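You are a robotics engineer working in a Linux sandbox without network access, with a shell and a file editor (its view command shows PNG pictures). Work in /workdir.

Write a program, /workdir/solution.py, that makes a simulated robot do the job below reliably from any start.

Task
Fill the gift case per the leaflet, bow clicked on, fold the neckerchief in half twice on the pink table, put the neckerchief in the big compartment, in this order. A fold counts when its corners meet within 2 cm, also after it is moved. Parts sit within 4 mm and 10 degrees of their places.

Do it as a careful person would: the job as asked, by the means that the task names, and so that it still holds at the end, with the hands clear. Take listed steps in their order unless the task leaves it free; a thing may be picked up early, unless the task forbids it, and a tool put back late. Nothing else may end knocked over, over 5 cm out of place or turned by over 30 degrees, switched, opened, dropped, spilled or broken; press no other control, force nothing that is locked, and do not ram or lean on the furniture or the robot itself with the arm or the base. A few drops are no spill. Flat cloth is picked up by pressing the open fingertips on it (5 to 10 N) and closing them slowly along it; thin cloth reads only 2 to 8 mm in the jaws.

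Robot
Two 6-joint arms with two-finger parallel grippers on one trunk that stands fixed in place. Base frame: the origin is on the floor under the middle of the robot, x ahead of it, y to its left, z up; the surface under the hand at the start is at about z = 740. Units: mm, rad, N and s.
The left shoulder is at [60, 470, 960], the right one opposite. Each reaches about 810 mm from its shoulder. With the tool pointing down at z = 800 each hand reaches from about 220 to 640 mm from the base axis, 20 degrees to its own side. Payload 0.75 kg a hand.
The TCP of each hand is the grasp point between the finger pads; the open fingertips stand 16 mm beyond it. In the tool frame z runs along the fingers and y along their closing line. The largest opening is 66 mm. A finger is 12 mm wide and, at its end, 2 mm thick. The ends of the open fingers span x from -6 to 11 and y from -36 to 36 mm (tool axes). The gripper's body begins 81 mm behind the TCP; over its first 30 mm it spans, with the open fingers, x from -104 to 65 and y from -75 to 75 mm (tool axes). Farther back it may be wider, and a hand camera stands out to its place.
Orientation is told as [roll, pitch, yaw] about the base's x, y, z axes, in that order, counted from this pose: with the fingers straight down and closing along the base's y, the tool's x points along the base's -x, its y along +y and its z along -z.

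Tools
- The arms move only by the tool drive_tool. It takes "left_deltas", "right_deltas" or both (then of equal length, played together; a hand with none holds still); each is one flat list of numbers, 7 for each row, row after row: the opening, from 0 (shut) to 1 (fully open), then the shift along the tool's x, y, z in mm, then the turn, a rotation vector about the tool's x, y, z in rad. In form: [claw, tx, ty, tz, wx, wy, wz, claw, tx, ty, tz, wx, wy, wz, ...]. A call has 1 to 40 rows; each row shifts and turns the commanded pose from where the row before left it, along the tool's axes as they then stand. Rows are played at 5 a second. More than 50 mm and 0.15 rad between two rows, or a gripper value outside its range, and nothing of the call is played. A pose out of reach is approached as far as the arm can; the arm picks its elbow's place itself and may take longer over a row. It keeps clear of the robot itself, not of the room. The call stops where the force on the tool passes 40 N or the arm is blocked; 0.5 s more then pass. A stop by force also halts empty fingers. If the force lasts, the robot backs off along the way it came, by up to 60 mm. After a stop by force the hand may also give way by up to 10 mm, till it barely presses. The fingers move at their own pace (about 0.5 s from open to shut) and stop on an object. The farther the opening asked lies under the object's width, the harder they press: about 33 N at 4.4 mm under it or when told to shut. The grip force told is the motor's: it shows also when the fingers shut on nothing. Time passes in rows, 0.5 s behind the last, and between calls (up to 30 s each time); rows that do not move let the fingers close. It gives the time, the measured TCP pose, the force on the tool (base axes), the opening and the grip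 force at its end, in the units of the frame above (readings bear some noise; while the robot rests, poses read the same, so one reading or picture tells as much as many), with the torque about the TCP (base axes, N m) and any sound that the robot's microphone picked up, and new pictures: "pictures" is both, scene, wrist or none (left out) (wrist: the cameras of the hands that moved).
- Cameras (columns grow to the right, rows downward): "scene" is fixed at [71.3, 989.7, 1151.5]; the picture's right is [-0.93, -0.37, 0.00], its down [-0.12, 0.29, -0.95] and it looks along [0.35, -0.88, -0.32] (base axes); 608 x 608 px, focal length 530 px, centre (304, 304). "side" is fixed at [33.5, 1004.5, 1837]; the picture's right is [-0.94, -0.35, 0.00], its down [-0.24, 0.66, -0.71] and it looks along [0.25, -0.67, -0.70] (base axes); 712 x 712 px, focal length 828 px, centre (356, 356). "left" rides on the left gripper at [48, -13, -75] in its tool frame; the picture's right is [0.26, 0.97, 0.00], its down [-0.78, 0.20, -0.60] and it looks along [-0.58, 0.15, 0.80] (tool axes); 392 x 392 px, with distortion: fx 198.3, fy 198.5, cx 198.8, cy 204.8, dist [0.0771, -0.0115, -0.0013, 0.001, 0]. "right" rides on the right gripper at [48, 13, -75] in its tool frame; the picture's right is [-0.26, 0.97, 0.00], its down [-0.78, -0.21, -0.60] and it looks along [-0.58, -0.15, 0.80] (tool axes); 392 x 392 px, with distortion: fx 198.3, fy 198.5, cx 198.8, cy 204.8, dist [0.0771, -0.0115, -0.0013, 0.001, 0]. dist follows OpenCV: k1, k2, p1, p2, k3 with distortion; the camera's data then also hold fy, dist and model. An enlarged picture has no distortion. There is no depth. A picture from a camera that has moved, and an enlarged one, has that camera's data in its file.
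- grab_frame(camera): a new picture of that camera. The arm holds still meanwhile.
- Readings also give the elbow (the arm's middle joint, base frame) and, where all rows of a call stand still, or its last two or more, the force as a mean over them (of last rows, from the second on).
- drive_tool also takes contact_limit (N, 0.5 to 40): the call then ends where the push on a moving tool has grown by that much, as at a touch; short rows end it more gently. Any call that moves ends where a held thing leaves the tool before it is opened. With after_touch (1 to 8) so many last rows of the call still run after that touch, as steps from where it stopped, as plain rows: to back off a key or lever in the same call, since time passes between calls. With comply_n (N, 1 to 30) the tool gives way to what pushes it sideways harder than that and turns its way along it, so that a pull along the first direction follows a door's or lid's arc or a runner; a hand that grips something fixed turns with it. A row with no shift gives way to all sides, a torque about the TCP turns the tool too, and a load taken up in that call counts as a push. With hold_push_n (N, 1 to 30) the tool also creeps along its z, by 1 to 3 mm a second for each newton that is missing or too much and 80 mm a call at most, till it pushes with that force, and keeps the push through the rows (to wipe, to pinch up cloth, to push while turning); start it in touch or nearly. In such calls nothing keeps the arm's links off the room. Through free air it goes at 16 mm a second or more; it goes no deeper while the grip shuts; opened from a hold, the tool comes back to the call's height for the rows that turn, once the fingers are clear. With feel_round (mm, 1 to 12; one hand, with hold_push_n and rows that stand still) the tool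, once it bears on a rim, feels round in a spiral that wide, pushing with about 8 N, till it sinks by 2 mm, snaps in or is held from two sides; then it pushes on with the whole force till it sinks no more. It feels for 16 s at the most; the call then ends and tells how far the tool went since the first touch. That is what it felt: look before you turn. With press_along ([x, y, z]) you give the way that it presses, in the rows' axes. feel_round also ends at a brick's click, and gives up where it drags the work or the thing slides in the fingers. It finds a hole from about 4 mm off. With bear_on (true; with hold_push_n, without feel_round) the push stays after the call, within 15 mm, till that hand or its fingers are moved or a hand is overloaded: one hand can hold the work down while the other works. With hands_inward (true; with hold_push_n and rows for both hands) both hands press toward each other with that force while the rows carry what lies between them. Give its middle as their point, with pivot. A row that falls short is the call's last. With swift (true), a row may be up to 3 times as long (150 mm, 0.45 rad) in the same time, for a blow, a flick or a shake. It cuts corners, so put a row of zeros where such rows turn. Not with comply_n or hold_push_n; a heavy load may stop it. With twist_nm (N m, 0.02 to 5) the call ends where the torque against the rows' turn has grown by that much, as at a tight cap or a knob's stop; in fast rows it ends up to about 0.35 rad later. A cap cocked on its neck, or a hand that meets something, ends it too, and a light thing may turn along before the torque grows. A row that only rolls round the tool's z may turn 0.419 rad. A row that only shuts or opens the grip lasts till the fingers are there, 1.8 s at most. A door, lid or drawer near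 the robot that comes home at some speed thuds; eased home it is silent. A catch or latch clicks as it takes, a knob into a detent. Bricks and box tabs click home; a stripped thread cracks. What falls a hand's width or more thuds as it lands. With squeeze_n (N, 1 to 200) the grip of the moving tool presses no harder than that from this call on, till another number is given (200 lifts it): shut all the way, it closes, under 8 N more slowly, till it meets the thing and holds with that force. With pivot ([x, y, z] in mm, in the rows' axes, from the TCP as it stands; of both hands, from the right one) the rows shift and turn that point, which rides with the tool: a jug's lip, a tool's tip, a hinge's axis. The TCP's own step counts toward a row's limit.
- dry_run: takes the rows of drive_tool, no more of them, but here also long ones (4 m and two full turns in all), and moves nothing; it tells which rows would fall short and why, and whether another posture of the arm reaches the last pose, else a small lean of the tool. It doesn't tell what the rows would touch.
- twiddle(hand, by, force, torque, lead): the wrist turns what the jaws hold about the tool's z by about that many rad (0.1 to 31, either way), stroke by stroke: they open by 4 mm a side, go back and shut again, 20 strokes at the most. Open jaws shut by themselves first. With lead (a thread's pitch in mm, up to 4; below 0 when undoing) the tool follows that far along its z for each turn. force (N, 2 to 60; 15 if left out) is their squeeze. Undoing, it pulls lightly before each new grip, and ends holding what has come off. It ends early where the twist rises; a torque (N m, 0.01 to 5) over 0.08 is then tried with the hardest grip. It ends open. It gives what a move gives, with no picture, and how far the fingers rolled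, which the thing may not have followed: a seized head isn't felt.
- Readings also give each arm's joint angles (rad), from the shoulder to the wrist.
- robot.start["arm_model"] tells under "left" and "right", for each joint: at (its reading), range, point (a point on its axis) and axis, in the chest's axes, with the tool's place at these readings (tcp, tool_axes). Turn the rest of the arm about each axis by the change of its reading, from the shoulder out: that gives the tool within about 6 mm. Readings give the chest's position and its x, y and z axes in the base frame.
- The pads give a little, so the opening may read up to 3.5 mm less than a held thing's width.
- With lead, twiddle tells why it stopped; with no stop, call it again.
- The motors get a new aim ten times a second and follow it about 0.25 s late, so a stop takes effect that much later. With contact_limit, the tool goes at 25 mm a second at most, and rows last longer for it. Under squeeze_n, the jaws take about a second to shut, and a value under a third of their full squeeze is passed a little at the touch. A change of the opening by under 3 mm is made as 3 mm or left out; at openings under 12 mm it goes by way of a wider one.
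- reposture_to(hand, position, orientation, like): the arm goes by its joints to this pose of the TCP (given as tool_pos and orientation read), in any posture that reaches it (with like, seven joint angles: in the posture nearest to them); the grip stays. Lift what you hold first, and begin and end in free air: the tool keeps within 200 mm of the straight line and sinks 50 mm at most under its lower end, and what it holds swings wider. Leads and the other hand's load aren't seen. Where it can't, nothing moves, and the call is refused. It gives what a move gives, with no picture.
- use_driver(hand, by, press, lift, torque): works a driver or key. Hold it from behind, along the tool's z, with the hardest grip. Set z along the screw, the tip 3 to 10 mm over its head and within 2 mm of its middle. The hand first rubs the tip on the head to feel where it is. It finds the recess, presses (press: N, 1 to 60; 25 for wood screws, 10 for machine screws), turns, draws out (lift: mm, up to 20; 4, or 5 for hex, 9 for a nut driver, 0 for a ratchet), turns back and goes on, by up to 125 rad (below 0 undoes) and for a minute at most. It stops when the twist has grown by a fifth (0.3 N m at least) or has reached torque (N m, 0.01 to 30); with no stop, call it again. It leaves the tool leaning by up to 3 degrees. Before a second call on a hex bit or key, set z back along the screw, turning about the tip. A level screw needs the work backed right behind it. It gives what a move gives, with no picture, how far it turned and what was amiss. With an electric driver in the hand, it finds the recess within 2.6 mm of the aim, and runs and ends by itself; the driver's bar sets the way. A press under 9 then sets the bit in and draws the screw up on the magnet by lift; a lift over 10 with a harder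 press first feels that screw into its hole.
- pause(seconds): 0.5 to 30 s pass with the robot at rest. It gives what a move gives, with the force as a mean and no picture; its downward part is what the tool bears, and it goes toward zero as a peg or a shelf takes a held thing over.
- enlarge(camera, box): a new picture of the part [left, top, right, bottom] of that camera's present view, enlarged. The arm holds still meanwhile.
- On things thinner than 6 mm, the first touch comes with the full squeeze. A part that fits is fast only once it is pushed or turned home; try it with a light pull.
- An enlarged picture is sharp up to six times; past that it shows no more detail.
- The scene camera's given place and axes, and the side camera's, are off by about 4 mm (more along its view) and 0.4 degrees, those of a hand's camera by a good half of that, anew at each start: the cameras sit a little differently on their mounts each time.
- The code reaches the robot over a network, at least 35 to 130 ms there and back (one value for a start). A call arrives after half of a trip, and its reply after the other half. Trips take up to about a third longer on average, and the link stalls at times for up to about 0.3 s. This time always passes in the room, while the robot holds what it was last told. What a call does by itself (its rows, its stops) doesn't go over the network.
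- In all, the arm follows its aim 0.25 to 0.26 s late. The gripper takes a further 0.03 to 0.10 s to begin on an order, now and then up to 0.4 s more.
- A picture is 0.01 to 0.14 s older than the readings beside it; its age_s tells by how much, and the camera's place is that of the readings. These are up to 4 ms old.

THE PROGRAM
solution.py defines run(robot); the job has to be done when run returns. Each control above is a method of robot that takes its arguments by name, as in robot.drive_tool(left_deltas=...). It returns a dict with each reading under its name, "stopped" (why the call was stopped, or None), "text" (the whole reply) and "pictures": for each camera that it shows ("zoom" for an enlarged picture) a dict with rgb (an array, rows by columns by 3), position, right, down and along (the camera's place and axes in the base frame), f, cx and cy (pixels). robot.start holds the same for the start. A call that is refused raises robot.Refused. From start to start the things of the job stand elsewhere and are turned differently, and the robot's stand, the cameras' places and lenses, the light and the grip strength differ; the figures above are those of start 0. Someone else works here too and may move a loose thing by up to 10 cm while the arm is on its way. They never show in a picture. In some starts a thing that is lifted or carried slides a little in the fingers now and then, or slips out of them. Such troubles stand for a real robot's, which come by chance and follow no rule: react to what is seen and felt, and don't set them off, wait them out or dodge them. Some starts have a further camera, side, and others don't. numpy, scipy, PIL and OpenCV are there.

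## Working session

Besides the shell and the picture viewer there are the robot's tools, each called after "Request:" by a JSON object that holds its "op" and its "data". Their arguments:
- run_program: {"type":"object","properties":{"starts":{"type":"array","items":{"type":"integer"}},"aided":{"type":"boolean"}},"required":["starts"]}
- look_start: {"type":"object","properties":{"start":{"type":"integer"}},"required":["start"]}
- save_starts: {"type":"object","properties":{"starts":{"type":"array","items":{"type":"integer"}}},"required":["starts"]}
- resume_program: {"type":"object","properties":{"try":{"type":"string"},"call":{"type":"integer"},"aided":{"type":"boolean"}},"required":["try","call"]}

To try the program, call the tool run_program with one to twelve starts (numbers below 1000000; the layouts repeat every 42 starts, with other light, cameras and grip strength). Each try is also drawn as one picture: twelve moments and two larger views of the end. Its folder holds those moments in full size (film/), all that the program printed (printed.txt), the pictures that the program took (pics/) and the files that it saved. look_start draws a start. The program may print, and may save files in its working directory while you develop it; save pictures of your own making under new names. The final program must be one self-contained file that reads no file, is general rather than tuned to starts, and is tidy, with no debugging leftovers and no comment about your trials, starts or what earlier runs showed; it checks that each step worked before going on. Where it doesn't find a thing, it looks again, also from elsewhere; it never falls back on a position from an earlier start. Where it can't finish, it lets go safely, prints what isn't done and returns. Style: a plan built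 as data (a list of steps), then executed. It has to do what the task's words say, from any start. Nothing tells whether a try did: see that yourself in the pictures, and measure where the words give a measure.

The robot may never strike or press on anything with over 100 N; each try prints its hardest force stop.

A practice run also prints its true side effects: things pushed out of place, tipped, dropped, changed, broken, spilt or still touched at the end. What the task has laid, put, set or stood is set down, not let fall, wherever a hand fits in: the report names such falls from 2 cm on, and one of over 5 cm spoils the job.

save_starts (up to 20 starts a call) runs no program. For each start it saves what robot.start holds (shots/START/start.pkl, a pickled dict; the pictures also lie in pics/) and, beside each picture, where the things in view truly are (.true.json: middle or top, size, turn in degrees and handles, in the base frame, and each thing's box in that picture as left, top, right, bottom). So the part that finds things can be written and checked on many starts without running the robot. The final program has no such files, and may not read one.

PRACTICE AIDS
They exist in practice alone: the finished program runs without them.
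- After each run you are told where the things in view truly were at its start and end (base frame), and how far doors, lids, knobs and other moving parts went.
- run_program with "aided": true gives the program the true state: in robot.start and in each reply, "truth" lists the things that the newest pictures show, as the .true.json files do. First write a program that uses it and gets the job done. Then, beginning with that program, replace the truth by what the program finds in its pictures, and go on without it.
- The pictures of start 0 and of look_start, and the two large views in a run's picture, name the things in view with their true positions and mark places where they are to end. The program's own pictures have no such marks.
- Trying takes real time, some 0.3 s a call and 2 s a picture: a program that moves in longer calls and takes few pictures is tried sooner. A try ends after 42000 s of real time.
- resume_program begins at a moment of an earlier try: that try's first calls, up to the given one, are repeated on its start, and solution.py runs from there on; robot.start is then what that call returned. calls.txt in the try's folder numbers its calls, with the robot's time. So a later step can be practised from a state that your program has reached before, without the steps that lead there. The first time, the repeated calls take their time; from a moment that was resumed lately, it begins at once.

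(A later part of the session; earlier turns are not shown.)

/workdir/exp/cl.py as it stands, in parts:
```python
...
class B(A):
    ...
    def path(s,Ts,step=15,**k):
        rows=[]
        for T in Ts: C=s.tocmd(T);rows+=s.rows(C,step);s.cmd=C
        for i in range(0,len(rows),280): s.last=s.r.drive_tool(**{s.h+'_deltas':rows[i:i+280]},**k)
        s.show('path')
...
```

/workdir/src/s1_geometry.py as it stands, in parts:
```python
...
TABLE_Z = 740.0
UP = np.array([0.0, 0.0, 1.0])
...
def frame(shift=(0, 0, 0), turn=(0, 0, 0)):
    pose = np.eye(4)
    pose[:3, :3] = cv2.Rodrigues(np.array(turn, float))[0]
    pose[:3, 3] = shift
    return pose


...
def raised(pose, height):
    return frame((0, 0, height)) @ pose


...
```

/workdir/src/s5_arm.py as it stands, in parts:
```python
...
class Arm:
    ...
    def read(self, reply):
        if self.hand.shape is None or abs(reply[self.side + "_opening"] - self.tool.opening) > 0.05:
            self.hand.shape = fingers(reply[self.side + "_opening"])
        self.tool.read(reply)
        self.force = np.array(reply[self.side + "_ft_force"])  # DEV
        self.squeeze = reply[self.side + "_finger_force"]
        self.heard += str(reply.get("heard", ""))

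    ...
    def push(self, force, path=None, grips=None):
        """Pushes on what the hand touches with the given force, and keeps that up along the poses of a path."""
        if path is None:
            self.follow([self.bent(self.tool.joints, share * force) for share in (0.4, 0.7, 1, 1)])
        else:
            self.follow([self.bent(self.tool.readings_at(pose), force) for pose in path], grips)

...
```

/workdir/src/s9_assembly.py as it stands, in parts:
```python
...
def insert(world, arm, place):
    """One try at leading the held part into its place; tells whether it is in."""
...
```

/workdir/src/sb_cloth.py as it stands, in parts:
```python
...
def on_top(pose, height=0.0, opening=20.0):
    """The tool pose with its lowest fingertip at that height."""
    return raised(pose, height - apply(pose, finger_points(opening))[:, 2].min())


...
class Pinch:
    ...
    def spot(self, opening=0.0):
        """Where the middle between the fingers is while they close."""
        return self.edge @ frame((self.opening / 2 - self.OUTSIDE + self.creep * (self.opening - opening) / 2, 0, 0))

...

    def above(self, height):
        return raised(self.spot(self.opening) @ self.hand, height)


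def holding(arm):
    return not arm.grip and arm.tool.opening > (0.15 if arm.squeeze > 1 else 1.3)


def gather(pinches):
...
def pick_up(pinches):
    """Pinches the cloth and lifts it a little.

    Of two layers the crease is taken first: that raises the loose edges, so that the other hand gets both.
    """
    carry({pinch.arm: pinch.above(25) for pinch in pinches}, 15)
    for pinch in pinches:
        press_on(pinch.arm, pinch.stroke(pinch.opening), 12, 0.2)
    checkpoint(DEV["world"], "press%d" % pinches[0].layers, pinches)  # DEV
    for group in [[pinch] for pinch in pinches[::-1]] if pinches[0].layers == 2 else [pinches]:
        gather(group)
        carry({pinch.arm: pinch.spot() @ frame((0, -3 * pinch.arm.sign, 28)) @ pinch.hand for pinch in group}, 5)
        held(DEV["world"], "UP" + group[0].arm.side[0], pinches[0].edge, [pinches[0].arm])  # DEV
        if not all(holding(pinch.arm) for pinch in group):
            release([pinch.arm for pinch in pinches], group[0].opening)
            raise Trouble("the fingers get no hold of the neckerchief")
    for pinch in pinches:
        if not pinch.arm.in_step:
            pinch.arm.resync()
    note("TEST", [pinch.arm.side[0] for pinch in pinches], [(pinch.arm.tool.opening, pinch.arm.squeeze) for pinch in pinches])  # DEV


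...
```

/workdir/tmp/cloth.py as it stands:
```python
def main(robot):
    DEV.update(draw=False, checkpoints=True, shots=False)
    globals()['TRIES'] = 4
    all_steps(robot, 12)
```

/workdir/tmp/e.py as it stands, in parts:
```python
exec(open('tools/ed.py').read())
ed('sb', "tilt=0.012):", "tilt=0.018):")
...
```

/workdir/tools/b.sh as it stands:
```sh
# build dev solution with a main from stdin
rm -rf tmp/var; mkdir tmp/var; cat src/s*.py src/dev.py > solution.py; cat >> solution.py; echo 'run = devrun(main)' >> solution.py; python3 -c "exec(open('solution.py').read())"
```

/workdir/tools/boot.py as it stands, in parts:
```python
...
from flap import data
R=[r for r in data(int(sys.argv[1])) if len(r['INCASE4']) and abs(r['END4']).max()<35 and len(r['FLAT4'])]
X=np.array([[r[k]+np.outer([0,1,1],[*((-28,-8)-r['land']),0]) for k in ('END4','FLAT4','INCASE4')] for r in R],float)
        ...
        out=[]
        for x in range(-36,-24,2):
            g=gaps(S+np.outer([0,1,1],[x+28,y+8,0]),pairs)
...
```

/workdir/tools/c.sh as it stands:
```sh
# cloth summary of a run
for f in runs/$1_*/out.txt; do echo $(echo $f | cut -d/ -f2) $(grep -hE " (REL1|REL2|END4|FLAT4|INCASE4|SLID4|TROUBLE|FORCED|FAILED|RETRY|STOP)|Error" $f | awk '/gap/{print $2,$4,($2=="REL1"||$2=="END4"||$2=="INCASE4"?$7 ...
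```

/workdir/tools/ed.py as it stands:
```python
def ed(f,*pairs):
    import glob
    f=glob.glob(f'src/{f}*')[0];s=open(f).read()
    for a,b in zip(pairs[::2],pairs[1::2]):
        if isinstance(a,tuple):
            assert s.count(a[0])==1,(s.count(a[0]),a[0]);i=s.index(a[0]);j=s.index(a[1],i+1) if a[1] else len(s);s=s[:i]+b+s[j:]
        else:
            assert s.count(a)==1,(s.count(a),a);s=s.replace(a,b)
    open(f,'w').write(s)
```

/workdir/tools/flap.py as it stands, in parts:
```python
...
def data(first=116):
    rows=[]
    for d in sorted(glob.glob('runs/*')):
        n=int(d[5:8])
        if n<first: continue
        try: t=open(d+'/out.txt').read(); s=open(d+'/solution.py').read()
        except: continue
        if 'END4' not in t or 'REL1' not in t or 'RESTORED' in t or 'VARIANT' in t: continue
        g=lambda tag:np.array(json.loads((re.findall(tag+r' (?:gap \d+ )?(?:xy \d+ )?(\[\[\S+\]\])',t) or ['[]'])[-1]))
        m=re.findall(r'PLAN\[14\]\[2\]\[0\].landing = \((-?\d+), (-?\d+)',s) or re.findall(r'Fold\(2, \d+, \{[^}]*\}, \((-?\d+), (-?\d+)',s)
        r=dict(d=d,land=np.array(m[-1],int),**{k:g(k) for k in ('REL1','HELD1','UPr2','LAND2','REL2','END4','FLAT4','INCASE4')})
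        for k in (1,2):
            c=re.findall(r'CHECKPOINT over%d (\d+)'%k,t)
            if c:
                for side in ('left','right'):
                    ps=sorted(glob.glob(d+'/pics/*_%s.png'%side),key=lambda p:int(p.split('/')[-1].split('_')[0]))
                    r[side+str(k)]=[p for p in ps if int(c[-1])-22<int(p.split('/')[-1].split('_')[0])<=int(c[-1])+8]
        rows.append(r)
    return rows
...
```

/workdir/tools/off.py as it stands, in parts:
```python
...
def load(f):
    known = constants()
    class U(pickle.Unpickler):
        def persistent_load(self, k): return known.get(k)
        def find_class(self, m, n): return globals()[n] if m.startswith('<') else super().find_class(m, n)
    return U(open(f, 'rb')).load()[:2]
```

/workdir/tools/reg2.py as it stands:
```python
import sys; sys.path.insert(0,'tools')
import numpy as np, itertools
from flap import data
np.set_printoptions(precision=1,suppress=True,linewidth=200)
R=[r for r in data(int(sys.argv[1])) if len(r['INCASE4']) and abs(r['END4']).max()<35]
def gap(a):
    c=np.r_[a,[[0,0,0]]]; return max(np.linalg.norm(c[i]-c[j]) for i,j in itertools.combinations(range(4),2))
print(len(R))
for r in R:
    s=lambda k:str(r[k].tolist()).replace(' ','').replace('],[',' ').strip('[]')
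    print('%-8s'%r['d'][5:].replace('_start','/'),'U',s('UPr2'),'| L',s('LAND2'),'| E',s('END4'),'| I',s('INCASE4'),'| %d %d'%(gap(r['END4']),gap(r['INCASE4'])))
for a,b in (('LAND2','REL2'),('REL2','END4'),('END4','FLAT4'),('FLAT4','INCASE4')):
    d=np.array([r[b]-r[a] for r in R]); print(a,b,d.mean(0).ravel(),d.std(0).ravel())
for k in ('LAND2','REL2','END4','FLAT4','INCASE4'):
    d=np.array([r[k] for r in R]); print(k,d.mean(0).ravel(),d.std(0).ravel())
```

```bash
cd /workdir; cat > tools/p1.py <<'E'
import sys; sys.path.insert(0,'tools')
import numpy as np, re, pickle, json
from flap import data
np.set_printoptions(precision=1,suppress=True,linewidth=200)
rows=[]
for r in data(116):
    t=open(r['d']+'/out.txt').read()
    if 'CHECKPOINT over1' not in t: continue
    t=t[:t.index('REL1')+200]; t=t[:t.index('\n',t.index('REL1'))]
    c=int(re.findall(r'CHECKPOINT over1 (\d+)',t)[-1]); log=pickle.load(open(r['d']+'/log.pkl','rb'))
    def cloth(i):
        x=[u for u in log[i][2].get('truth') or [] if u['name']=='neckerchief']; return np.array(x[0]['own_corners']) if x else None
    s=lambda tag:(re.findall(tag+r' (\S+(?: \[\S+)?)',t) or ['-'])[-1].replace('[[','[').replace(']]',']')
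    rows.append((r['REL1'][0,0],'%-8s'%r['d'][5:].replace('_start','/'),str(r['REL1'].tolist()).replace(' ',''),'C',s('CORNER left'),'H',s('HELD1'),'S',s('SEEN left'),s('SEEN right'),'V',s('COVER1'),re.findall(r'REL1 .* (\d+) 0\.\d+',t)))
for r in sorted(rows,key=lambda r:r[0]): print(*r[1:])
E
python3 tools/p1.py
```

```text
125/97   [[-49,-4,1],[-23,3,5]] C [1,-1,0] H [-2,-12,6] [2,12,7] S [1,0,0] [-2,-5,0] V - ['20']
128/110  [[-48,-1,12],[3,7,6]] C [0,-2,0] H [-1,-14,7] [0,11,6] S [0,-1,0] [-2,-3,0] V - ['20']
116/1    [[-10,-10,17],[0,4,4]] C [0,-3,0] H [-1,-13,6] [-10,12,7] S [0,-4,0] [0,-5,0] V - ['17']
137/114  [[-10,-3,6],[-3,8,4]] C [0,-1,0] H [-1,-12,1] [-2,18,1] S [0,-1,0] [0,-3,0] V [8,2] [-14,-10,7,2] ['8']
146/34   [[-10,-3,2],[2,11,9]] C [1,-1,0] H [-4,-9,13] [0,9,2] S [0,0,0] [-1,-2,0] V [5,1] [-8,-8,4,5] ['10']
137/105  [[-8,-5,1],[-6,6,6]] C [1,0,0] H [-3,-14,-1] [0,18,-3] S [1,0,0] [-1,-5,0] V [4,0] [-10,-10,2,2] ['8']
116/17   [[-7,-3,1],[2,6,3]] C [-1,-2,0] H [-1,-12,3] [0,17,5] S [-3,-3,0] [-1,-4,0] V - ['10']
116/18   [[-6,-3,3],[3,7,0]] C [-1,-1,0] H [-2,-12,8] [-4,16,4] S [0,-3,0] [-2,-5,0] V - ['14']
151/157  [[-6,1,0],[-3,9,8]] C [0,-1,0] H [-2,-13,9] [0,17,-1] S [-1,-1,0] [0,-2,0] V [7,2] [-4,-8,8,5] ['10']
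128/89   [[-5,-4,3],[4,8,6]] C [-1,-1,0] H [-1,-10,8] [-5,18,-3] S [0,2,0] [-3,-2,0] V - ['9']
128/97   [[-5,-3,7],[0,9,5]] C [1,-1,0] H [-3,-10,11] [0,16,4] S [0,1,0] [-2,-3,0] V - ['9']
150/150  [[-5,-4,3],[2,6,4]] C [1,0,0] H [-2,-11,8] [-1,17,3] S [1,1,0] [-1,-3,0] V [3,0] [-6,-5,4,1] ['12']
128/103  [[-4,-2,3],[0,9,10]] C [0,-1,0] H [-2,-10,12] [0,13,6] S [0,0,0] [-1,-4,0] V - ['16']
128/104  [[-4,-6,8],[-10,5,1]] C [0,-1,0] H [-3,-13,7] [-2,13,5] S [0,-1,0] [0,-5,0] V - ['14']
137/99   [[-4,-3,1],[2,6,5]] C [0,-1,0] H [-3,-10,9] [-3,19,1] S [0,-1,0] [-2,-4,0] V [2,-1] [-11,-16,-6,-5] ['10']
151/132  [[-3,-5,7],[0,6,5]] C [1,-1,0] H [-2,-12,6] [-1,13,7] S [0,0,0] [-1,-4,0] V [1,-1] [-9,-12,-2,-1] ['7']
116/25   [[-2,-10,12],[3,7,5]] C [0,-1,0] H [-1,-12,6] [-1,10,11] S [-2,-2,0] [-1,-4,0] V - ['12']
125/86   [[-2,-10,12],[5,3,5]] C [1,-1,0] H [-2,-14,2] [-9,14,-2] S [1,-2,0] [-1,-5,0] V - ['12']
125/92   [[-2,-4,1],[1,6,8]] C [0,0,0] H [-2,-10,8] [-1,20,0] S [1,0,0] [-1,-4,0] V - ['13']
150/132  [[-2,-6,7],[1,4,0]] C [1,-1,0] H [-2,-13,5] [-1,17,3] S [1,0,0] [-1,-5,0] V [2,-1] [-13,-15,-5,-4] ['10']
150/143  [[-2,-3,8],[-1,4,7]] C [1,-1,0] H [-1,-13,6] [0,15,6] S [0,4,0] [-1,-4,0] V [1,2] [-7,-6,2,5] ['8']
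151/35   [[-2,-8,5],[3,3,3]] C [2,0,0] H [0,-14,7] [-3,16,-1] S [1,0,0] [1,-4,0] V [2,2] [-7,-8,1,0] ['9']
125/96   [[-1,-1,7],[9,8,4]] C [0,0,0] H [-1,-9,11] [-1,18,4] S [1,0,0] [-1,-5,0] V - ['14']
137/88   [[-1,-3,1],[2,7,2]] C [0,0,0] H [-2,-12,6] [3,20,1] S [0,-2,0] [-1,-5,0] V [1,0] [-5,-11,-2,-1] ['11']
150/0    [[-1,-3,6],[2,6,5]] C [1,-1,0] H [-2,-12,6] [-4,19,-1] S [0,0,0] [-1,-4,0] V [2,-23] [-7,-10,1,2] ['6']
125/100  [[0,-7,7],[3,2,0]] C [1,1,0] H [0,-14,6] [-2,16,5] S [1,0,0] [-1,-4,0] V - ['10']
128/106  [[0,-4,8],[0,5,2]] C [0,-1,0] H [-2,-13,6] [2,19,3] S [1,-2,0] [-2,-5,0] V - ['11']
151/154  [[2,-5,1],[-1,7,7]] C [0,0,0] H [-2,-10,7] [0,14,6] S [0,-2,0] [-2,-3,0] V [2,0] [-11,-8,2,3] ['7']
116/63   [[4,-9,7],[3,2,4]] C [0,-1,0] H [-2,-14,4] [0,12,3] S [0,-2,0] [-1,-5,0] V - ['13']
150/149  [[4,-8,6],[2,7,3]] C [2,-2,0] H [-1,-13,9] [1,11,9] S [1,-2,0] [1,-4,0] V [0,-3] [-12,-12,-2,-4] ['7']
116/6    [[5,-10,8],[2,6,1]] C [-1,-2,0] H [-1,-13,6] [-2,9,9] S [1,-2,0] [-1,-4,0] V - ['14']
151/155  [[6,-11,5],[4,5,1]] C [1,-1,0] H [-4,-14,7] [1,13,9] S [0,0,0] [-2,-4,0] V [1,-1] [-10,-11,-2,-1] ['9']
137/98   [[8,-6,11],[4,6,9]] C [1,1,0] H [-2,-9,12] [-2,15,6] S [-1,1,0] [0,-1,0] V [2,0] [-11,-12,-3,-3] ['11']
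150/144  [[9,-8,9],[1,6,4]] C [1,-1,0] H [-4,-9,7] [-3,19,9] S [0,0,0] [-2,-4,0] V [3,0] [-12,-23,-11,-8] ['17']
```

```bash
cd /workdir; python3 - <<'E'
exec(open('tools/ed.py').read())
ed('sb','''    def above(self, height):
        return raised(self.spot(self.opening) @ self.hand, height)
''','''    def above(self, height):
        return raised(self.spot(self.opening) @ self.hand, height)

    def pin(self):
        """Shifts the push to the inner finger, so that the cloth stays put under it."""
        pose = self.spot(self.opening) @ frame(turn=(0, 0.005, 0)) @ self.hand
        self.arm.push(-self.force * UP, [on_top(pose, TABLE_Z + 1, self.opening)])
''','''    for group in [[pinch] for pinch in pinches[::-1]] if pinches[0].layers == 2 else [pinches]:
''','''    in_turn = pinches[0].layers == 2
    if in_turn:
        pinches[0].pin()
    for group in [pinches[1:], pinches[:1]] if in_turn else [pinches]:
''')
E
sh tools/b.sh < tmp/cloth.py
```

```text
(no output)
```

Request:
{"op": "run_program", "data": {"starts": [25,63,104,149,155,153], "aided": true}}

```text
start 25: the program ran to its end; ended at 451 s after 256 calls; force stops 0; side effects: none; picture: runs/153_start25/film.png
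truly, at the start (base frame, mm): long divider middle [415.0, 202.0, 765.0], turned 0.0 degrees; short divider middle [285.0, 333.0, 765.0], turned -90.0 degrees; short divider middle [285.0, 297.0, 765.0], turned -90.0 degrees; short divider middle [285.0, 261.0, 765.0], turned -90.0 degrees; greeting card middle [285.0, 369.0, 767.0], turned 0.0 degrees; soap box middle [406.0, 509.0, 779.0], turned -132.0 degrees; rose water bottle middle [467.0, 264.0, 785.0], turned 103.0 degrees; amber oil bottle middle [514.0, 431.0, 785.0], turned 120.0 degrees; incense box middle [260.0, 414.0, 779.0], turned 17.0 degrees; red bow middle [434.0, 408.0, 752.0], turned 46.0 degrees; neckerchief middle [414.0, -252.0, 740.0], its own corners [[250.0, -76.0, 740.0], [238.0, -416.0, 740.0], [578.0, -428.0, 740.0], [590.0, -88.0, 740.0]], 100% lying open; pink table top [580.0, -70.0, 740.0], turned -90.0 degrees; big compartment top [447.0, 45.0, 746.0], turned -90.0 degrees; gift case middle [415.0, 45.0, 765.0], turned -90.0 degrees; gift case leaflet middle [717.0, 114.0, 873.0], turned -94.0 degrees
truly, at the end (base frame, mm): long divider middle [415.0, 202.0, 765.0], turned 0.0 degrees; short divider middle [285.0, 333.0, 765.0], turned -90.0 degrees; short divider middle [285.0, 297.0, 765.0], turned -90.0 degrees; short divider middle [285.0, 261.0, 765.0], turned -90.0 degrees; greeting card middle [285.0, 369.0, 767.0], turned 0.0 degrees; soap box middle [406.0, 509.0, 779.0], turned -132.0 degrees; rose water bottle middle [467.0, 264.0, 785.0], turned 103.0 degrees; amber oil bottle middle [514.0, 431.0, 785.0], turned 120.0 degrees; incense box middle [260.0, 414.0, 779.0], turned 17.0 degrees; red bow middle [434.0, 408.0, 752.0], turned 46.0 degrees; neckerchief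 middle [422.0, 65.0, 750.0], its own corners [[371.0, -17.0, 748.0], [360.0, -11.0, 748.0], [367.0, -6.0, 751.0], [370.0, -9.0, 746.0]], 20% lying open; pink table top [580.0, -70.0, 740.0], turned -90.0 degrees; big compartment top [427.0, 66.0, 746.0], turned -90.0 degrees; gift case middle [396.0, 66.0, 765.0], turned -90.0 degrees; gift case leaflet middle [717.0, 114.0, 873.0], turned -94.0 degrees

start 63: the program ran to its end; ended at 440 s after 244 calls; force stops 0; side effects: none; picture: runs/153_start63/film.png
truly, at the start (base frame, mm): long divider middle [330.0, 277.0, 759.0], turned 5.0 degrees; short divider middle [285.0, 383.0, 765.0], turned -90.0 degrees; short divider middle [285.0, 347.0, 765.0], turned -90.0 degrees; short divider middle [285.0, 311.0, 765.0], turned -90.0 degrees; greeting card middle [285.0, 419.0, 767.0], turned 0.0 degrees; soap box middle [527.0, 305.0, 779.0], turned -95.0 degrees; rose water bottle middle [595.0, 329.0, 785.0], turned 92.0 degrees; amber oil bottle middle [574.0, 458.0, 785.0], turned -176.0 degrees; incense box middle [556.0, 392.0, 779.0], turned 60.0 degrees; red bow middle [470.0, 395.0, 752.0], turned -157.0 degrees; neckerchief middle [376.0, -246.0, 740.0], its own corners [[205.0, -77.0, 740.0], [207.0, -417.0, 740.0], [547.0, -415.0, 740.0], [545.0, -75.0, 740.0]], 100% lying open; pink table top [580.0, -20.0, 740.0], turned -90.0 degrees; big compartment top [447.0, 95.0, 746.0], turned -90.0 degrees; gift case middle [415.0, 95.0, 765.0], turned -90.0 degrees
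truly, at the end (base frame, mm): long divider middle [330.0, 277.0, 759.0], turned 5.0 degrees; short divider middle [285.0, 383.0, 765.0], turned -90.0 degrees; short divider middle [285.0, 347.0, 765.0], turned -90.0 degrees; short divider middle [285.0, 311.0, 765.0], turned -90.0 degrees; greeting card middle [285.0, 419.0, 767.0], turned 0.0 degrees; soap box middle [527.0, 305.0, 779.0], turned -95.0 degrees; rose water bottle middle [595.0, 329.0, 785.0], turned 92.0 degrees; amber oil bottle middle [574.0, 458.0, 785.0], turned -176.0 degrees; incense box middle [556.0, 392.0, 779.0], turned 60.0 degrees; red bow middle [470.0, 395.0, 752.0], turned -157.0 degrees; neckerchief middle [440.0, 85.0, 750.0], its own corners [[389.0, 12.0, 746.0], [378.0, 11.0, 751.0], [383.0, 14.0, 752.0], [383.0, 14.0, 746.0]], 20% lying open; big compartment top [447.0, 95.0, 746.0], turned -90.0 degrees; gift case middle [415.0, 95.0, 765.0], turned -90.0 degrees

start 104: the program ran to its end; ended at 460 s after 271 calls; force stops 0; side effects: none; picture: runs/153_start104/film.png
truly, at the start (base frame, mm): long divider middle [415.0, 202.0, 765.0], turned 0.0 degrees; short divider middle [285.0, 333.0, 765.0], turned -90.0 degrees; short divider middle [285.0, 297.0, 765.0], turned -90.0 degrees; short divider middle [285.0, 261.0, 765.0], turned -90.0 degrees; greeting card middle [285.0, 369.0, 767.0], turned 0.0 degrees; soap box middle [561.0, 194.0, 779.0], turned -171.0 degrees; rose water bottle middle [462.0, 304.0, 785.0], turned 156.0 degrees; amber oil bottle middle [530.0, 323.0, 785.0], turned -127.0 degrees; incense box middle [375.0, 356.0, 779.0], turned 113.0 degrees; red bow middle [551.0, 477.0, 752.0], turned 33.0 degrees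; neckerchief middle [440.0, -288.0, 740.0], its own corners [[225.0, -181.0, 740.0], [333.0, -503.0, 740.0], [655.0, -395.0, 740.0], [547.0, -73.0, 740.0]], 100% lying open; pink table top [580.0, -70.0, 740.0], turned -90.0 degrees; big compartment top [447.0, 45.0, 746.0], turned -90.0 degrees; gift case middle [415.0, 45.0, 765.0], turned -90.0 degrees; gift case leaflet middle [766.0, 148.0, 873.0], turned -79.0 degrees
truly, at the end (base frame, mm): long divider middle [415.0, 202.0, 765.0], turned 0.0 degrees; short divider middle [285.0, 333.0, 765.0], turned -90.0 degrees; short divider middle [285.0, 297.0, 765.0], turned -90.0 degrees; short divider middle [285.0, 261.0, 765.0], turned -90.0 degrees; greeting card middle [285.0, 369.0, 767.0], turned 0.0 degrees; soap box middle [561.0, 194.0, 779.0], turned -171.0 degrees; rose water bottle middle [462.0, 304.0, 785.0], turned 156.0 degrees; amber oil bottle middle [530.0, 323.0, 785.0], turned -127.0 degrees; incense box middle [375.0, 356.0, 779.0], turned 113.0 degrees; red bow middle [551.0, 477.0, 752.0], turned 33.0 degrees; neckerchief middle [415.0, 67.0, 750.0], its own corners [[360.0, -7.0, 754.0], [369.0, -5.0, 755.0], [359.0, 9.0, 758.0], [362.0, -9.0, 746.0]], 21% lying open; pink table top [580.0, -70.0, 740.0], turned -90.0 degrees; big compartment top [425.0, 63.0, 746.0], turned -90.0 degrees; gift case middle [394.0, 63.0, 765.0], turned -90.0 degrees

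start 149: the program ran to its end; ended at 435 s after 254 calls; force stops 0; side effects: none; picture: runs/153_start149/film.png
truly, at the start (base frame, mm): long divider middle [415.0, 202.0, 765.0], turned 0.0 degrees; short divider middle [285.0, 333.0, 765.0], turned -90.0 degrees; short divider middle [285.0, 297.0, 765.0], turned -90.0 degrees; short divider middle [285.0, 261.0, 765.0], turned -90.0 degrees; greeting card middle [285.0, 369.0, 767.0], turned 0.0 degrees; soap box middle [519.0, 256.0, 779.0], turned 65.0 degrees; rose water bottle middle [562.0, 458.0, 785.0], turned 149.0 degrees; amber oil bottle middle [474.0, 414.0, 785.0], turned -39.0 degrees; incense box middle [657.0, 367.0, 779.0], turned -83.0 degrees; red bow middle [612.0, 234.0, 752.0], turned -30.0 degrees; neckerchief middle [404.0, -264.0, 740.0], its own corners [[224.0, -104.0, 740.0], [244.0, -444.0, 740.0], [584.0, -424.0, 740.0], [564.0, -84.0, 740.0]], 100% lying open; pink table top [580.0, -70.0, 740.0], turned -90.0 degrees; big compartment top [447.0, 45.0, 746.0], turned -90.0 degrees; gift case middle [415.0, 45.0, 765.0], turned -90.0 degrees
truly, at the end (base frame, mm): long divider middle [415.0, 202.0, 765.0], turned 0.0 degrees; short divider middle [285.0, 333.0, 765.0], turned -90.0 degrees; short divider middle [285.0, 297.0, 765.0], turned -90.0 degrees; short divider middle [285.0, 261.0, 765.0], turned -90.0 degrees; greeting card middle [285.0, 369.0, 767.0], turned 0.0 degrees; soap box middle [519.0, 256.0, 779.0], turned 65.0 degrees; rose water bottle middle [562.0, 458.0, 785.0], turned 149.0 degrees; amber oil bottle middle [474.0, 414.0, 785.0], turned -39.0 degrees; incense box middle [657.0, 367.0, 779.0], turned -83.0 degrees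; red bow middle [612.0, 234.0, 752.0], turned -30.0 degrees; neckerchief middle [420.0, 64.0, 749.0], its own corners [[353.0, -1.0, 747.0], [356.0, -3.0, 747.0], [359.0, -4.0, 748.0], [355.0, 2.0, 746.0]], 20% lying open; pink table top [580.0, -70.0, 740.0], turned -90.0 degrees; big compartment top [427.0, 67.0, 746.0], turned -90.0 degrees; gift case middle [395.0, 67.0, 765.0], turned -90.0 degrees

start 155: the program ran to its end; ended at 478 s after 269 calls; force stops 0; side effects: none; picture: runs/153_start155/film.png
truly, at the start (base frame, mm): long divider middle [415.0, 202.0, 765.0], turned 0.0 degrees; short divider middle [285.0, 333.0, 765.0], turned -90.0 degrees; short divider middle [285.0, 297.0, 765.0], turned -90.0 degrees; short divider middle [285.0, 261.0, 765.0], turned -90.0 degrees; greeting card middle [285.0, 369.0, 767.0], turned 0.0 degrees; soap box middle [407.0, 363.0, 779.0], turned 115.0 degrees; rose water bottle middle [611.0, 378.0, 785.0], turned 28.0 degrees; amber oil bottle middle [523.0, 457.0, 785.0], turned -127.0 degrees; incense box middle [437.0, 453.0, 779.0], turned 72.0 degrees; red bow middle [458.0, 249.0, 752.0], turned 161.0 degrees; neckerchief middle [398.0, -297.0, 740.0], its own corners [[257.0, -102.0, 740.0], [203.0, -438.0, 740.0], [539.0, -492.0, 740.0], [593.0, -156.0, 740.0]], 100% lying open; pink table top [580.0, -70.0, 740.0], turned -90.0 degrees; big compartment top [447.0, 45.0, 746.0], turned -90.0 degrees; gift case middle [415.0, 45.0, 765.0], turned -90.0 degrees
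truly, at the end (base frame, mm): long divider middle [415.0, 202.0, 765.0], turned 0.0 degrees; short divider middle [285.0, 333.0, 765.0], turned -90.0 degrees; short divider middle [285.0, 297.0, 765.0], turned -90.0 degrees; short divider middle [285.0, 261.0, 765.0], turned -90.0 degrees; greeting card middle [285.0, 369.0, 767.0], turned 0.0 degrees; soap box middle [407.0, 363.0, 779.0], turned 115.0 degrees; rose water bottle middle [611.0, 378.0, 785.0], turned 28.0 degrees; amber oil bottle middle [523.0, 457.0, 785.0], turned -127.0 degrees; incense box middle [437.0, 453.0, 779.0], turned 72.0 degrees; neckerchief middle [424.0, 62.0, 749.0], its own corners [[359.0, -8.0, 746.0], [368.0, -9.0, 748.0], [360.0, -3.0, 751.0], [363.0, -10.0, 746.0]], 21% lying open; pink table top [580.0, -70.0, 740.0], turned -90.0 degrees; big compartment top [428.0, 65.0, 746.0], turned -90.0 degrees; gift case middle [397.0, 65.0, 765.0], turned -90.0 degrees

start 153: the program ran to its end; ended at 446 s after 255 calls; force stops 0; side effects: none; picture: runs/153_start153/film.png
truly, at the start (base frame, mm): long divider middle [415.0, 202.0, 765.0], turned 0.0 degrees; short divider middle [285.0, 333.0, 765.0], turned -90.0 degrees; short divider middle [285.0, 297.0, 765.0], turned -90.0 degrees; short divider middle [285.0, 261.0, 765.0], turned -90.0 degrees; greeting card middle [285.0, 369.0, 767.0], turned 0.0 degrees; soap box middle [454.0, 328.0, 779.0], turned -74.0 degrees; rose water bottle middle [389.0, 292.0, 785.0], turned -16.0 degrees; amber oil bottle middle [651.0, 403.0, 785.0], turned -20.0 degrees; incense box middle [608.0, 265.0, 779.0], turned -156.0 degrees; red bow middle [619.0, 174.0, 752.0], turned -64.0 degrees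; neckerchief middle [431.0, -319.0, 740.0], its own corners [[225.0, -195.0, 740.0], [307.0, -525.0, 740.0], [637.0, -443.0, 740.0], [555.0, -113.0, 740.0]], 100% lying open; pink table top [580.0, -70.0, 740.0], turned -90.0 degrees; big compartment top [447.0, 45.0, 746.0], turned -90.0 degrees; gift case middle [415.0, 45.0, 765.0], turned -90.0 degrees
truly, at the end (base frame, mm): long divider middle [415.0, 202.0, 765.0], turned 0.0 degrees; short divider middle [285.0, 333.0, 765.0], turned -90.0 degrees; short divider middle [285.0, 297.0, 765.0], turned -90.0 degrees; short divider middle [285.0, 261.0, 765.0], turned -90.0 degrees; greeting card middle [285.0, 369.0, 767.0], turned 0.0 degrees; soap box middle [454.0, 328.0, 779.0], turned -74.0 degrees; rose water bottle middle [389.0, 292.0, 785.0], turned -16.0 degrees; amber oil bottle middle [651.0, 403.0, 785.0], turned -20.0 degrees; incense box middle [608.0, 265.0, 779.0], turned -156.0 degrees; red bow middle [619.0, 174.0, 752.0], turned -64.0 degrees; neckerchief middle [420.0, 61.0, 750.0], its own corners [[363.0, -16.0, 746.0], [366.0, -15.0, 747.0], [359.0, -2.0, 748.0], [366.0, -13.0, 746.0]], 20% lying open; pink table top [580.0, -70.0, 740.0], turned -90.0 degrees; big compartment top [427.0, 68.0, 746.0], turned -90.0 degrees; gift case middle [396.0, 68.0, 765.0], turned -90.0 degrees
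```

```bash
cd /workdir; sh tools/c.sh 153; python3 tools/p2.py | grep '^153'; python3 tools/reg2.py 153 | head -7; grep -h INCASE4 runs/153*/out.txt
```

```text
153_start104 REL1 11 [[2,-4,10],[4,9,0]] REL2 32 END4 21 [[-3,-3,5],[-2,9,7],[-18,0,10]] FLAT4 21 INCASE4 22 [[-2,-2,8],[-4,7,9],[-18,-3,12]] 0.21
153_start149 REL1 11 [[-2,-5,10],[3,7,5]] REL2 14 END4 7 [[5,-2,4],[5,1,5],[2,1,6]] FLAT4 7 INCASE4 7 [[3,-2,1],[5,1,1],[6,4,2]] 0.20
153_start153 REL1 9 [[4,-3,4],[4,8,1]] REL2 14 END4 11 [[1,-2,1],[0,2,1],[-10,1,2]] FLAT4 14 INCASE4 15 [[3,-3,0],[2,0,1],[-11,-7,2]] 0.20
153_start155 REL1 9 [[1,-4,2],[-3,6,6]] REL2 10 END4 17 [[-2,-2,0],[-3,5,2],[-14,-5,9]] FLAT4 18 INCASE4 10 [[-2,-4,0],[-1,5,2],[-7,-3,5]] 0.21
153_start25 REL1 13 [[0,-1,13],[6,9,2]] REL2 19 END4 14 [[8,7,5],[1,-4,1],[-4,3,5]] FLAT4 14 INCASE4 13 [[8,1,2],[2,-10,2],[-3,-3,5]] 0.20
153_start63 REL1 9 [[-7,-3,1],[-4,6,6]] REL2 15 END4 15 [[2,9,0],[3,-6,2],[-5,-1,5]] FLAT4 16 INCASE4 12 [[2,6,0],[3,-5,5],[0,0,6]] 0.20
153/104 [[3,-4,0],[-4,-3,0]] [[-11,-26,0],[-16,-29,-1]] cloth [[-3,4,1],[-1,0,0]] hand [-1.   1.2  0.5] F 12 15 L [-18. 110.] [13, 3]
153/149 [[0,-3,5],[-4,1,0]] [[-10,-30,2],[-14,-26,3]] cloth [[1,-1,-2],[1,0,4]] hand [0.  0.1 0.4] F 15 15 L [  3. 122.] [18, 10]
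153/25 [[4,-3,3],[-3,2,0]] [[-8,-29,3],[-14,-23,5]] cloth [[0,0,1],[1,1,6]] hand [0.8 0.2 0.6] F 14 17 L [  4. 120.] [15, 5]
153/63 [[3,3,6],[-3,-2,0]] [[-5,-22,13],[-10,-26,9]] cloth [[4,1,8],[5,2,10]] hand [ 1.  -0.2  0. ] F 15 18 L [  1. 110.] [11, 13]
153/155 [[3,4,6],[-3,1,0]] [[-4,-19,18],[-10,-24,11]] cloth [[5,3,13],[5,0,12]] hand [ 0.3 -0.   0.4] F 20 17 L [ 14. 121.] [21, 13]
153/153 [[5,-2,1],[-4,2,0]] [[-3,-23,16],[-6,-22,10]] cloth [[3,6,16],[9,4,11]] hand [-0.3  0.   0.3] F 18 13 L [-11. 114.] [20, 9]
6
153/104  U -10,-21,13 -17,-15,3 | L -2,-2,9 -11,2,24 -30,3,17 | E -3,-3,5 -2,9,7 -18,0,10 | I -2,-2,8 -4,7,9 -18,-3,12 | 20 21
153/149  U -1,-20,18 -3,-23,10 | L 3,-1,7 -6,7,22 -12,5,21 | E 5,-2,4 5,1,5 2,1,6 | I 3,-2,1 5,1,1 6,4,2 | 7 7
153/153  U 0,-14,20 -2,-19,9 | L 2,0,3 -12,4,23 -18,2,19 | E 1,-2,1 0,2,1 -10,1,2 | I 3,-3,0 2,0,1 -11,-7,2 | 11 14
153/155  U -2,-11,21 -2,-22,13 | L -3,-2,2 -16,9,26 -19,1,23 | E -2,-2,0 -3,5,2 -14,-5,9 | I -2,-4,0 -1,5,2 -7,-3,5 | 17 10
153/25   U 3,-24,15 -1,-21,5 | L 5,4,13 -7,-1,18 -17,1,16 | E 8,7,5 1,-4,1 -4,3,5 | I 8,1,2 2,-10,2 -3,-3,5 | 13 12
153/63   U 2,-26,11 -5,-24,13 | L 0,10,0 -13,-1,18 -19,-1,23 | E 2,9,0 3,-6,2 -5,-1,5 | I 2,6,0 3,-5,5 0,0,6 | 15 12
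445 INCASE4 gap 22 xy 18 [[-2,-2,8],[-4,7,9],[-18,-3,12]] [74,-58] 28 0.21
420 INCASE4 gap 7 xy 7 [[3,-2,1],[5,1,1],[6,4,2]] [68,-67] 27 0.20
431 INCASE4 gap 15 xy 15 [[3,-3,0],[2,0,1],[-11,-7,2]] [82,-58] 38 0.20
462 INCASE4 gap 10 xy 10 [[-2,-4,0],[-1,5,2],[-7,-3,5]] [77,-61] 27 0.21
436 INCASE4 gap 13 xy 13 [[8,1,2],[2,-10,2],[-3,-3,5]] [76,-54] 27 0.20
423 INCASE4 gap 12 xy 11 [[2,6,0],[3,-5,5],[0,0,6]] [83,-59] 41 0.20
```

```bash
cd /workdir; python3 - <<'E'
s=open('tools/flap.py').read().replace("'HELD1','UPr2'","'HELD1','UPl2','UPr2'"); open('tools/flap.py','w').write(s)
s=open('tools/boot.py').read()
s=s.replace("and len(r['FLAT4'])]","and len(r['FLAT4']) and (int(r['d'][5:8])>152 or len(r['UPl2']) and r['UPl2'][0,0]>-14)]")
s='\n'.join(l for l in s.split('\n') if not l.startswith('X=np.r_')).replace("range(-36,-24,2)","range(-33,-21,2)")
open('tools/boot.py','w').write(s)
E
python3 tools/boot.py 100
```

```text
42
all
-11 -33: 13.3/24.3  -31:  9.9/17.5  -29:  8.1/13.0  -27:  7.9/11.3  -25:  9.1/11.6  -23: 12.2/14.4
-9 -33: 10.0/19.3  -31:  7.5/13.4  -29:  6.6/10.2  -27:  6.8/ 9.1  -25:  8.3/10.0  -23: 11.0/12.7
-7 -33:  8.6/16.7  -31:  6.9/11.7  -29:  6.3/ 9.1  -27:  7.1/ 8.9  -25:  8.8/10.4  -23: 11.8/13.4
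-5 -33:  8.8/16.2  -31:  7.5/11.9  -29:  7.5/ 9.9  -27:  8.5/10.3  -25: 10.9/12.5  -23: 14.0/15.9
side
-11 -33:  9.6/17.9  -31:  7.1/12.6  -29:  5.8/ 9.5  -27:  5.9/ 8.5  -25:  7.0/ 9.1  -23:  9.7/11.7
-9 -33:  7.1/14.0  -31:  5.3/ 9.6  -29:  4.8/ 7.5  -27:  5.2/ 7.1  -25:  6.7/ 8.3  -23:  9.3/10.8
-7 -33:  6.1/12.1  -31:  5.0/ 8.6  -29:  4.8/ 6.9  -27:  5.7/ 7.2  -25:  7.4/ 8.8  -23: 10.2/11.6
-5 -33:  6.2/11.9  -31:  5.6/ 8.9  -29:  5.9/ 7.8  -27:  7.0/ 8.4  -25:  9.3/10.6  -23: 12.2/13.7
[ 0.55 -0.76  1.31  2.76 -0.31  2.81  0.1  -1.98  6.21] [3.01 6.14 1.7  4.96 6.1  2.25 7.1  4.73 3.33]
[[1.   0.49 0.11 0.09 0.19 0.17]
 [0.49 1.   0.03 0.21 0.19 0.44]
 [0.11 0.03 1.   0.27 0.65 0.4 ]
 [0.09 0.21 0.27 1.   0.25 0.55]
 [0.19 0.19 0.65 0.25 1.   0.61]
 [0.17 0.44 0.4  0.55 0.61 1.  ]]
0 1 0.015 9.0
0 2 0.027 10.3
0 3 0.0 6.4
1 2 0.003 8.8
1 3 0.007 7.9
2 3 0.032 10.5
```

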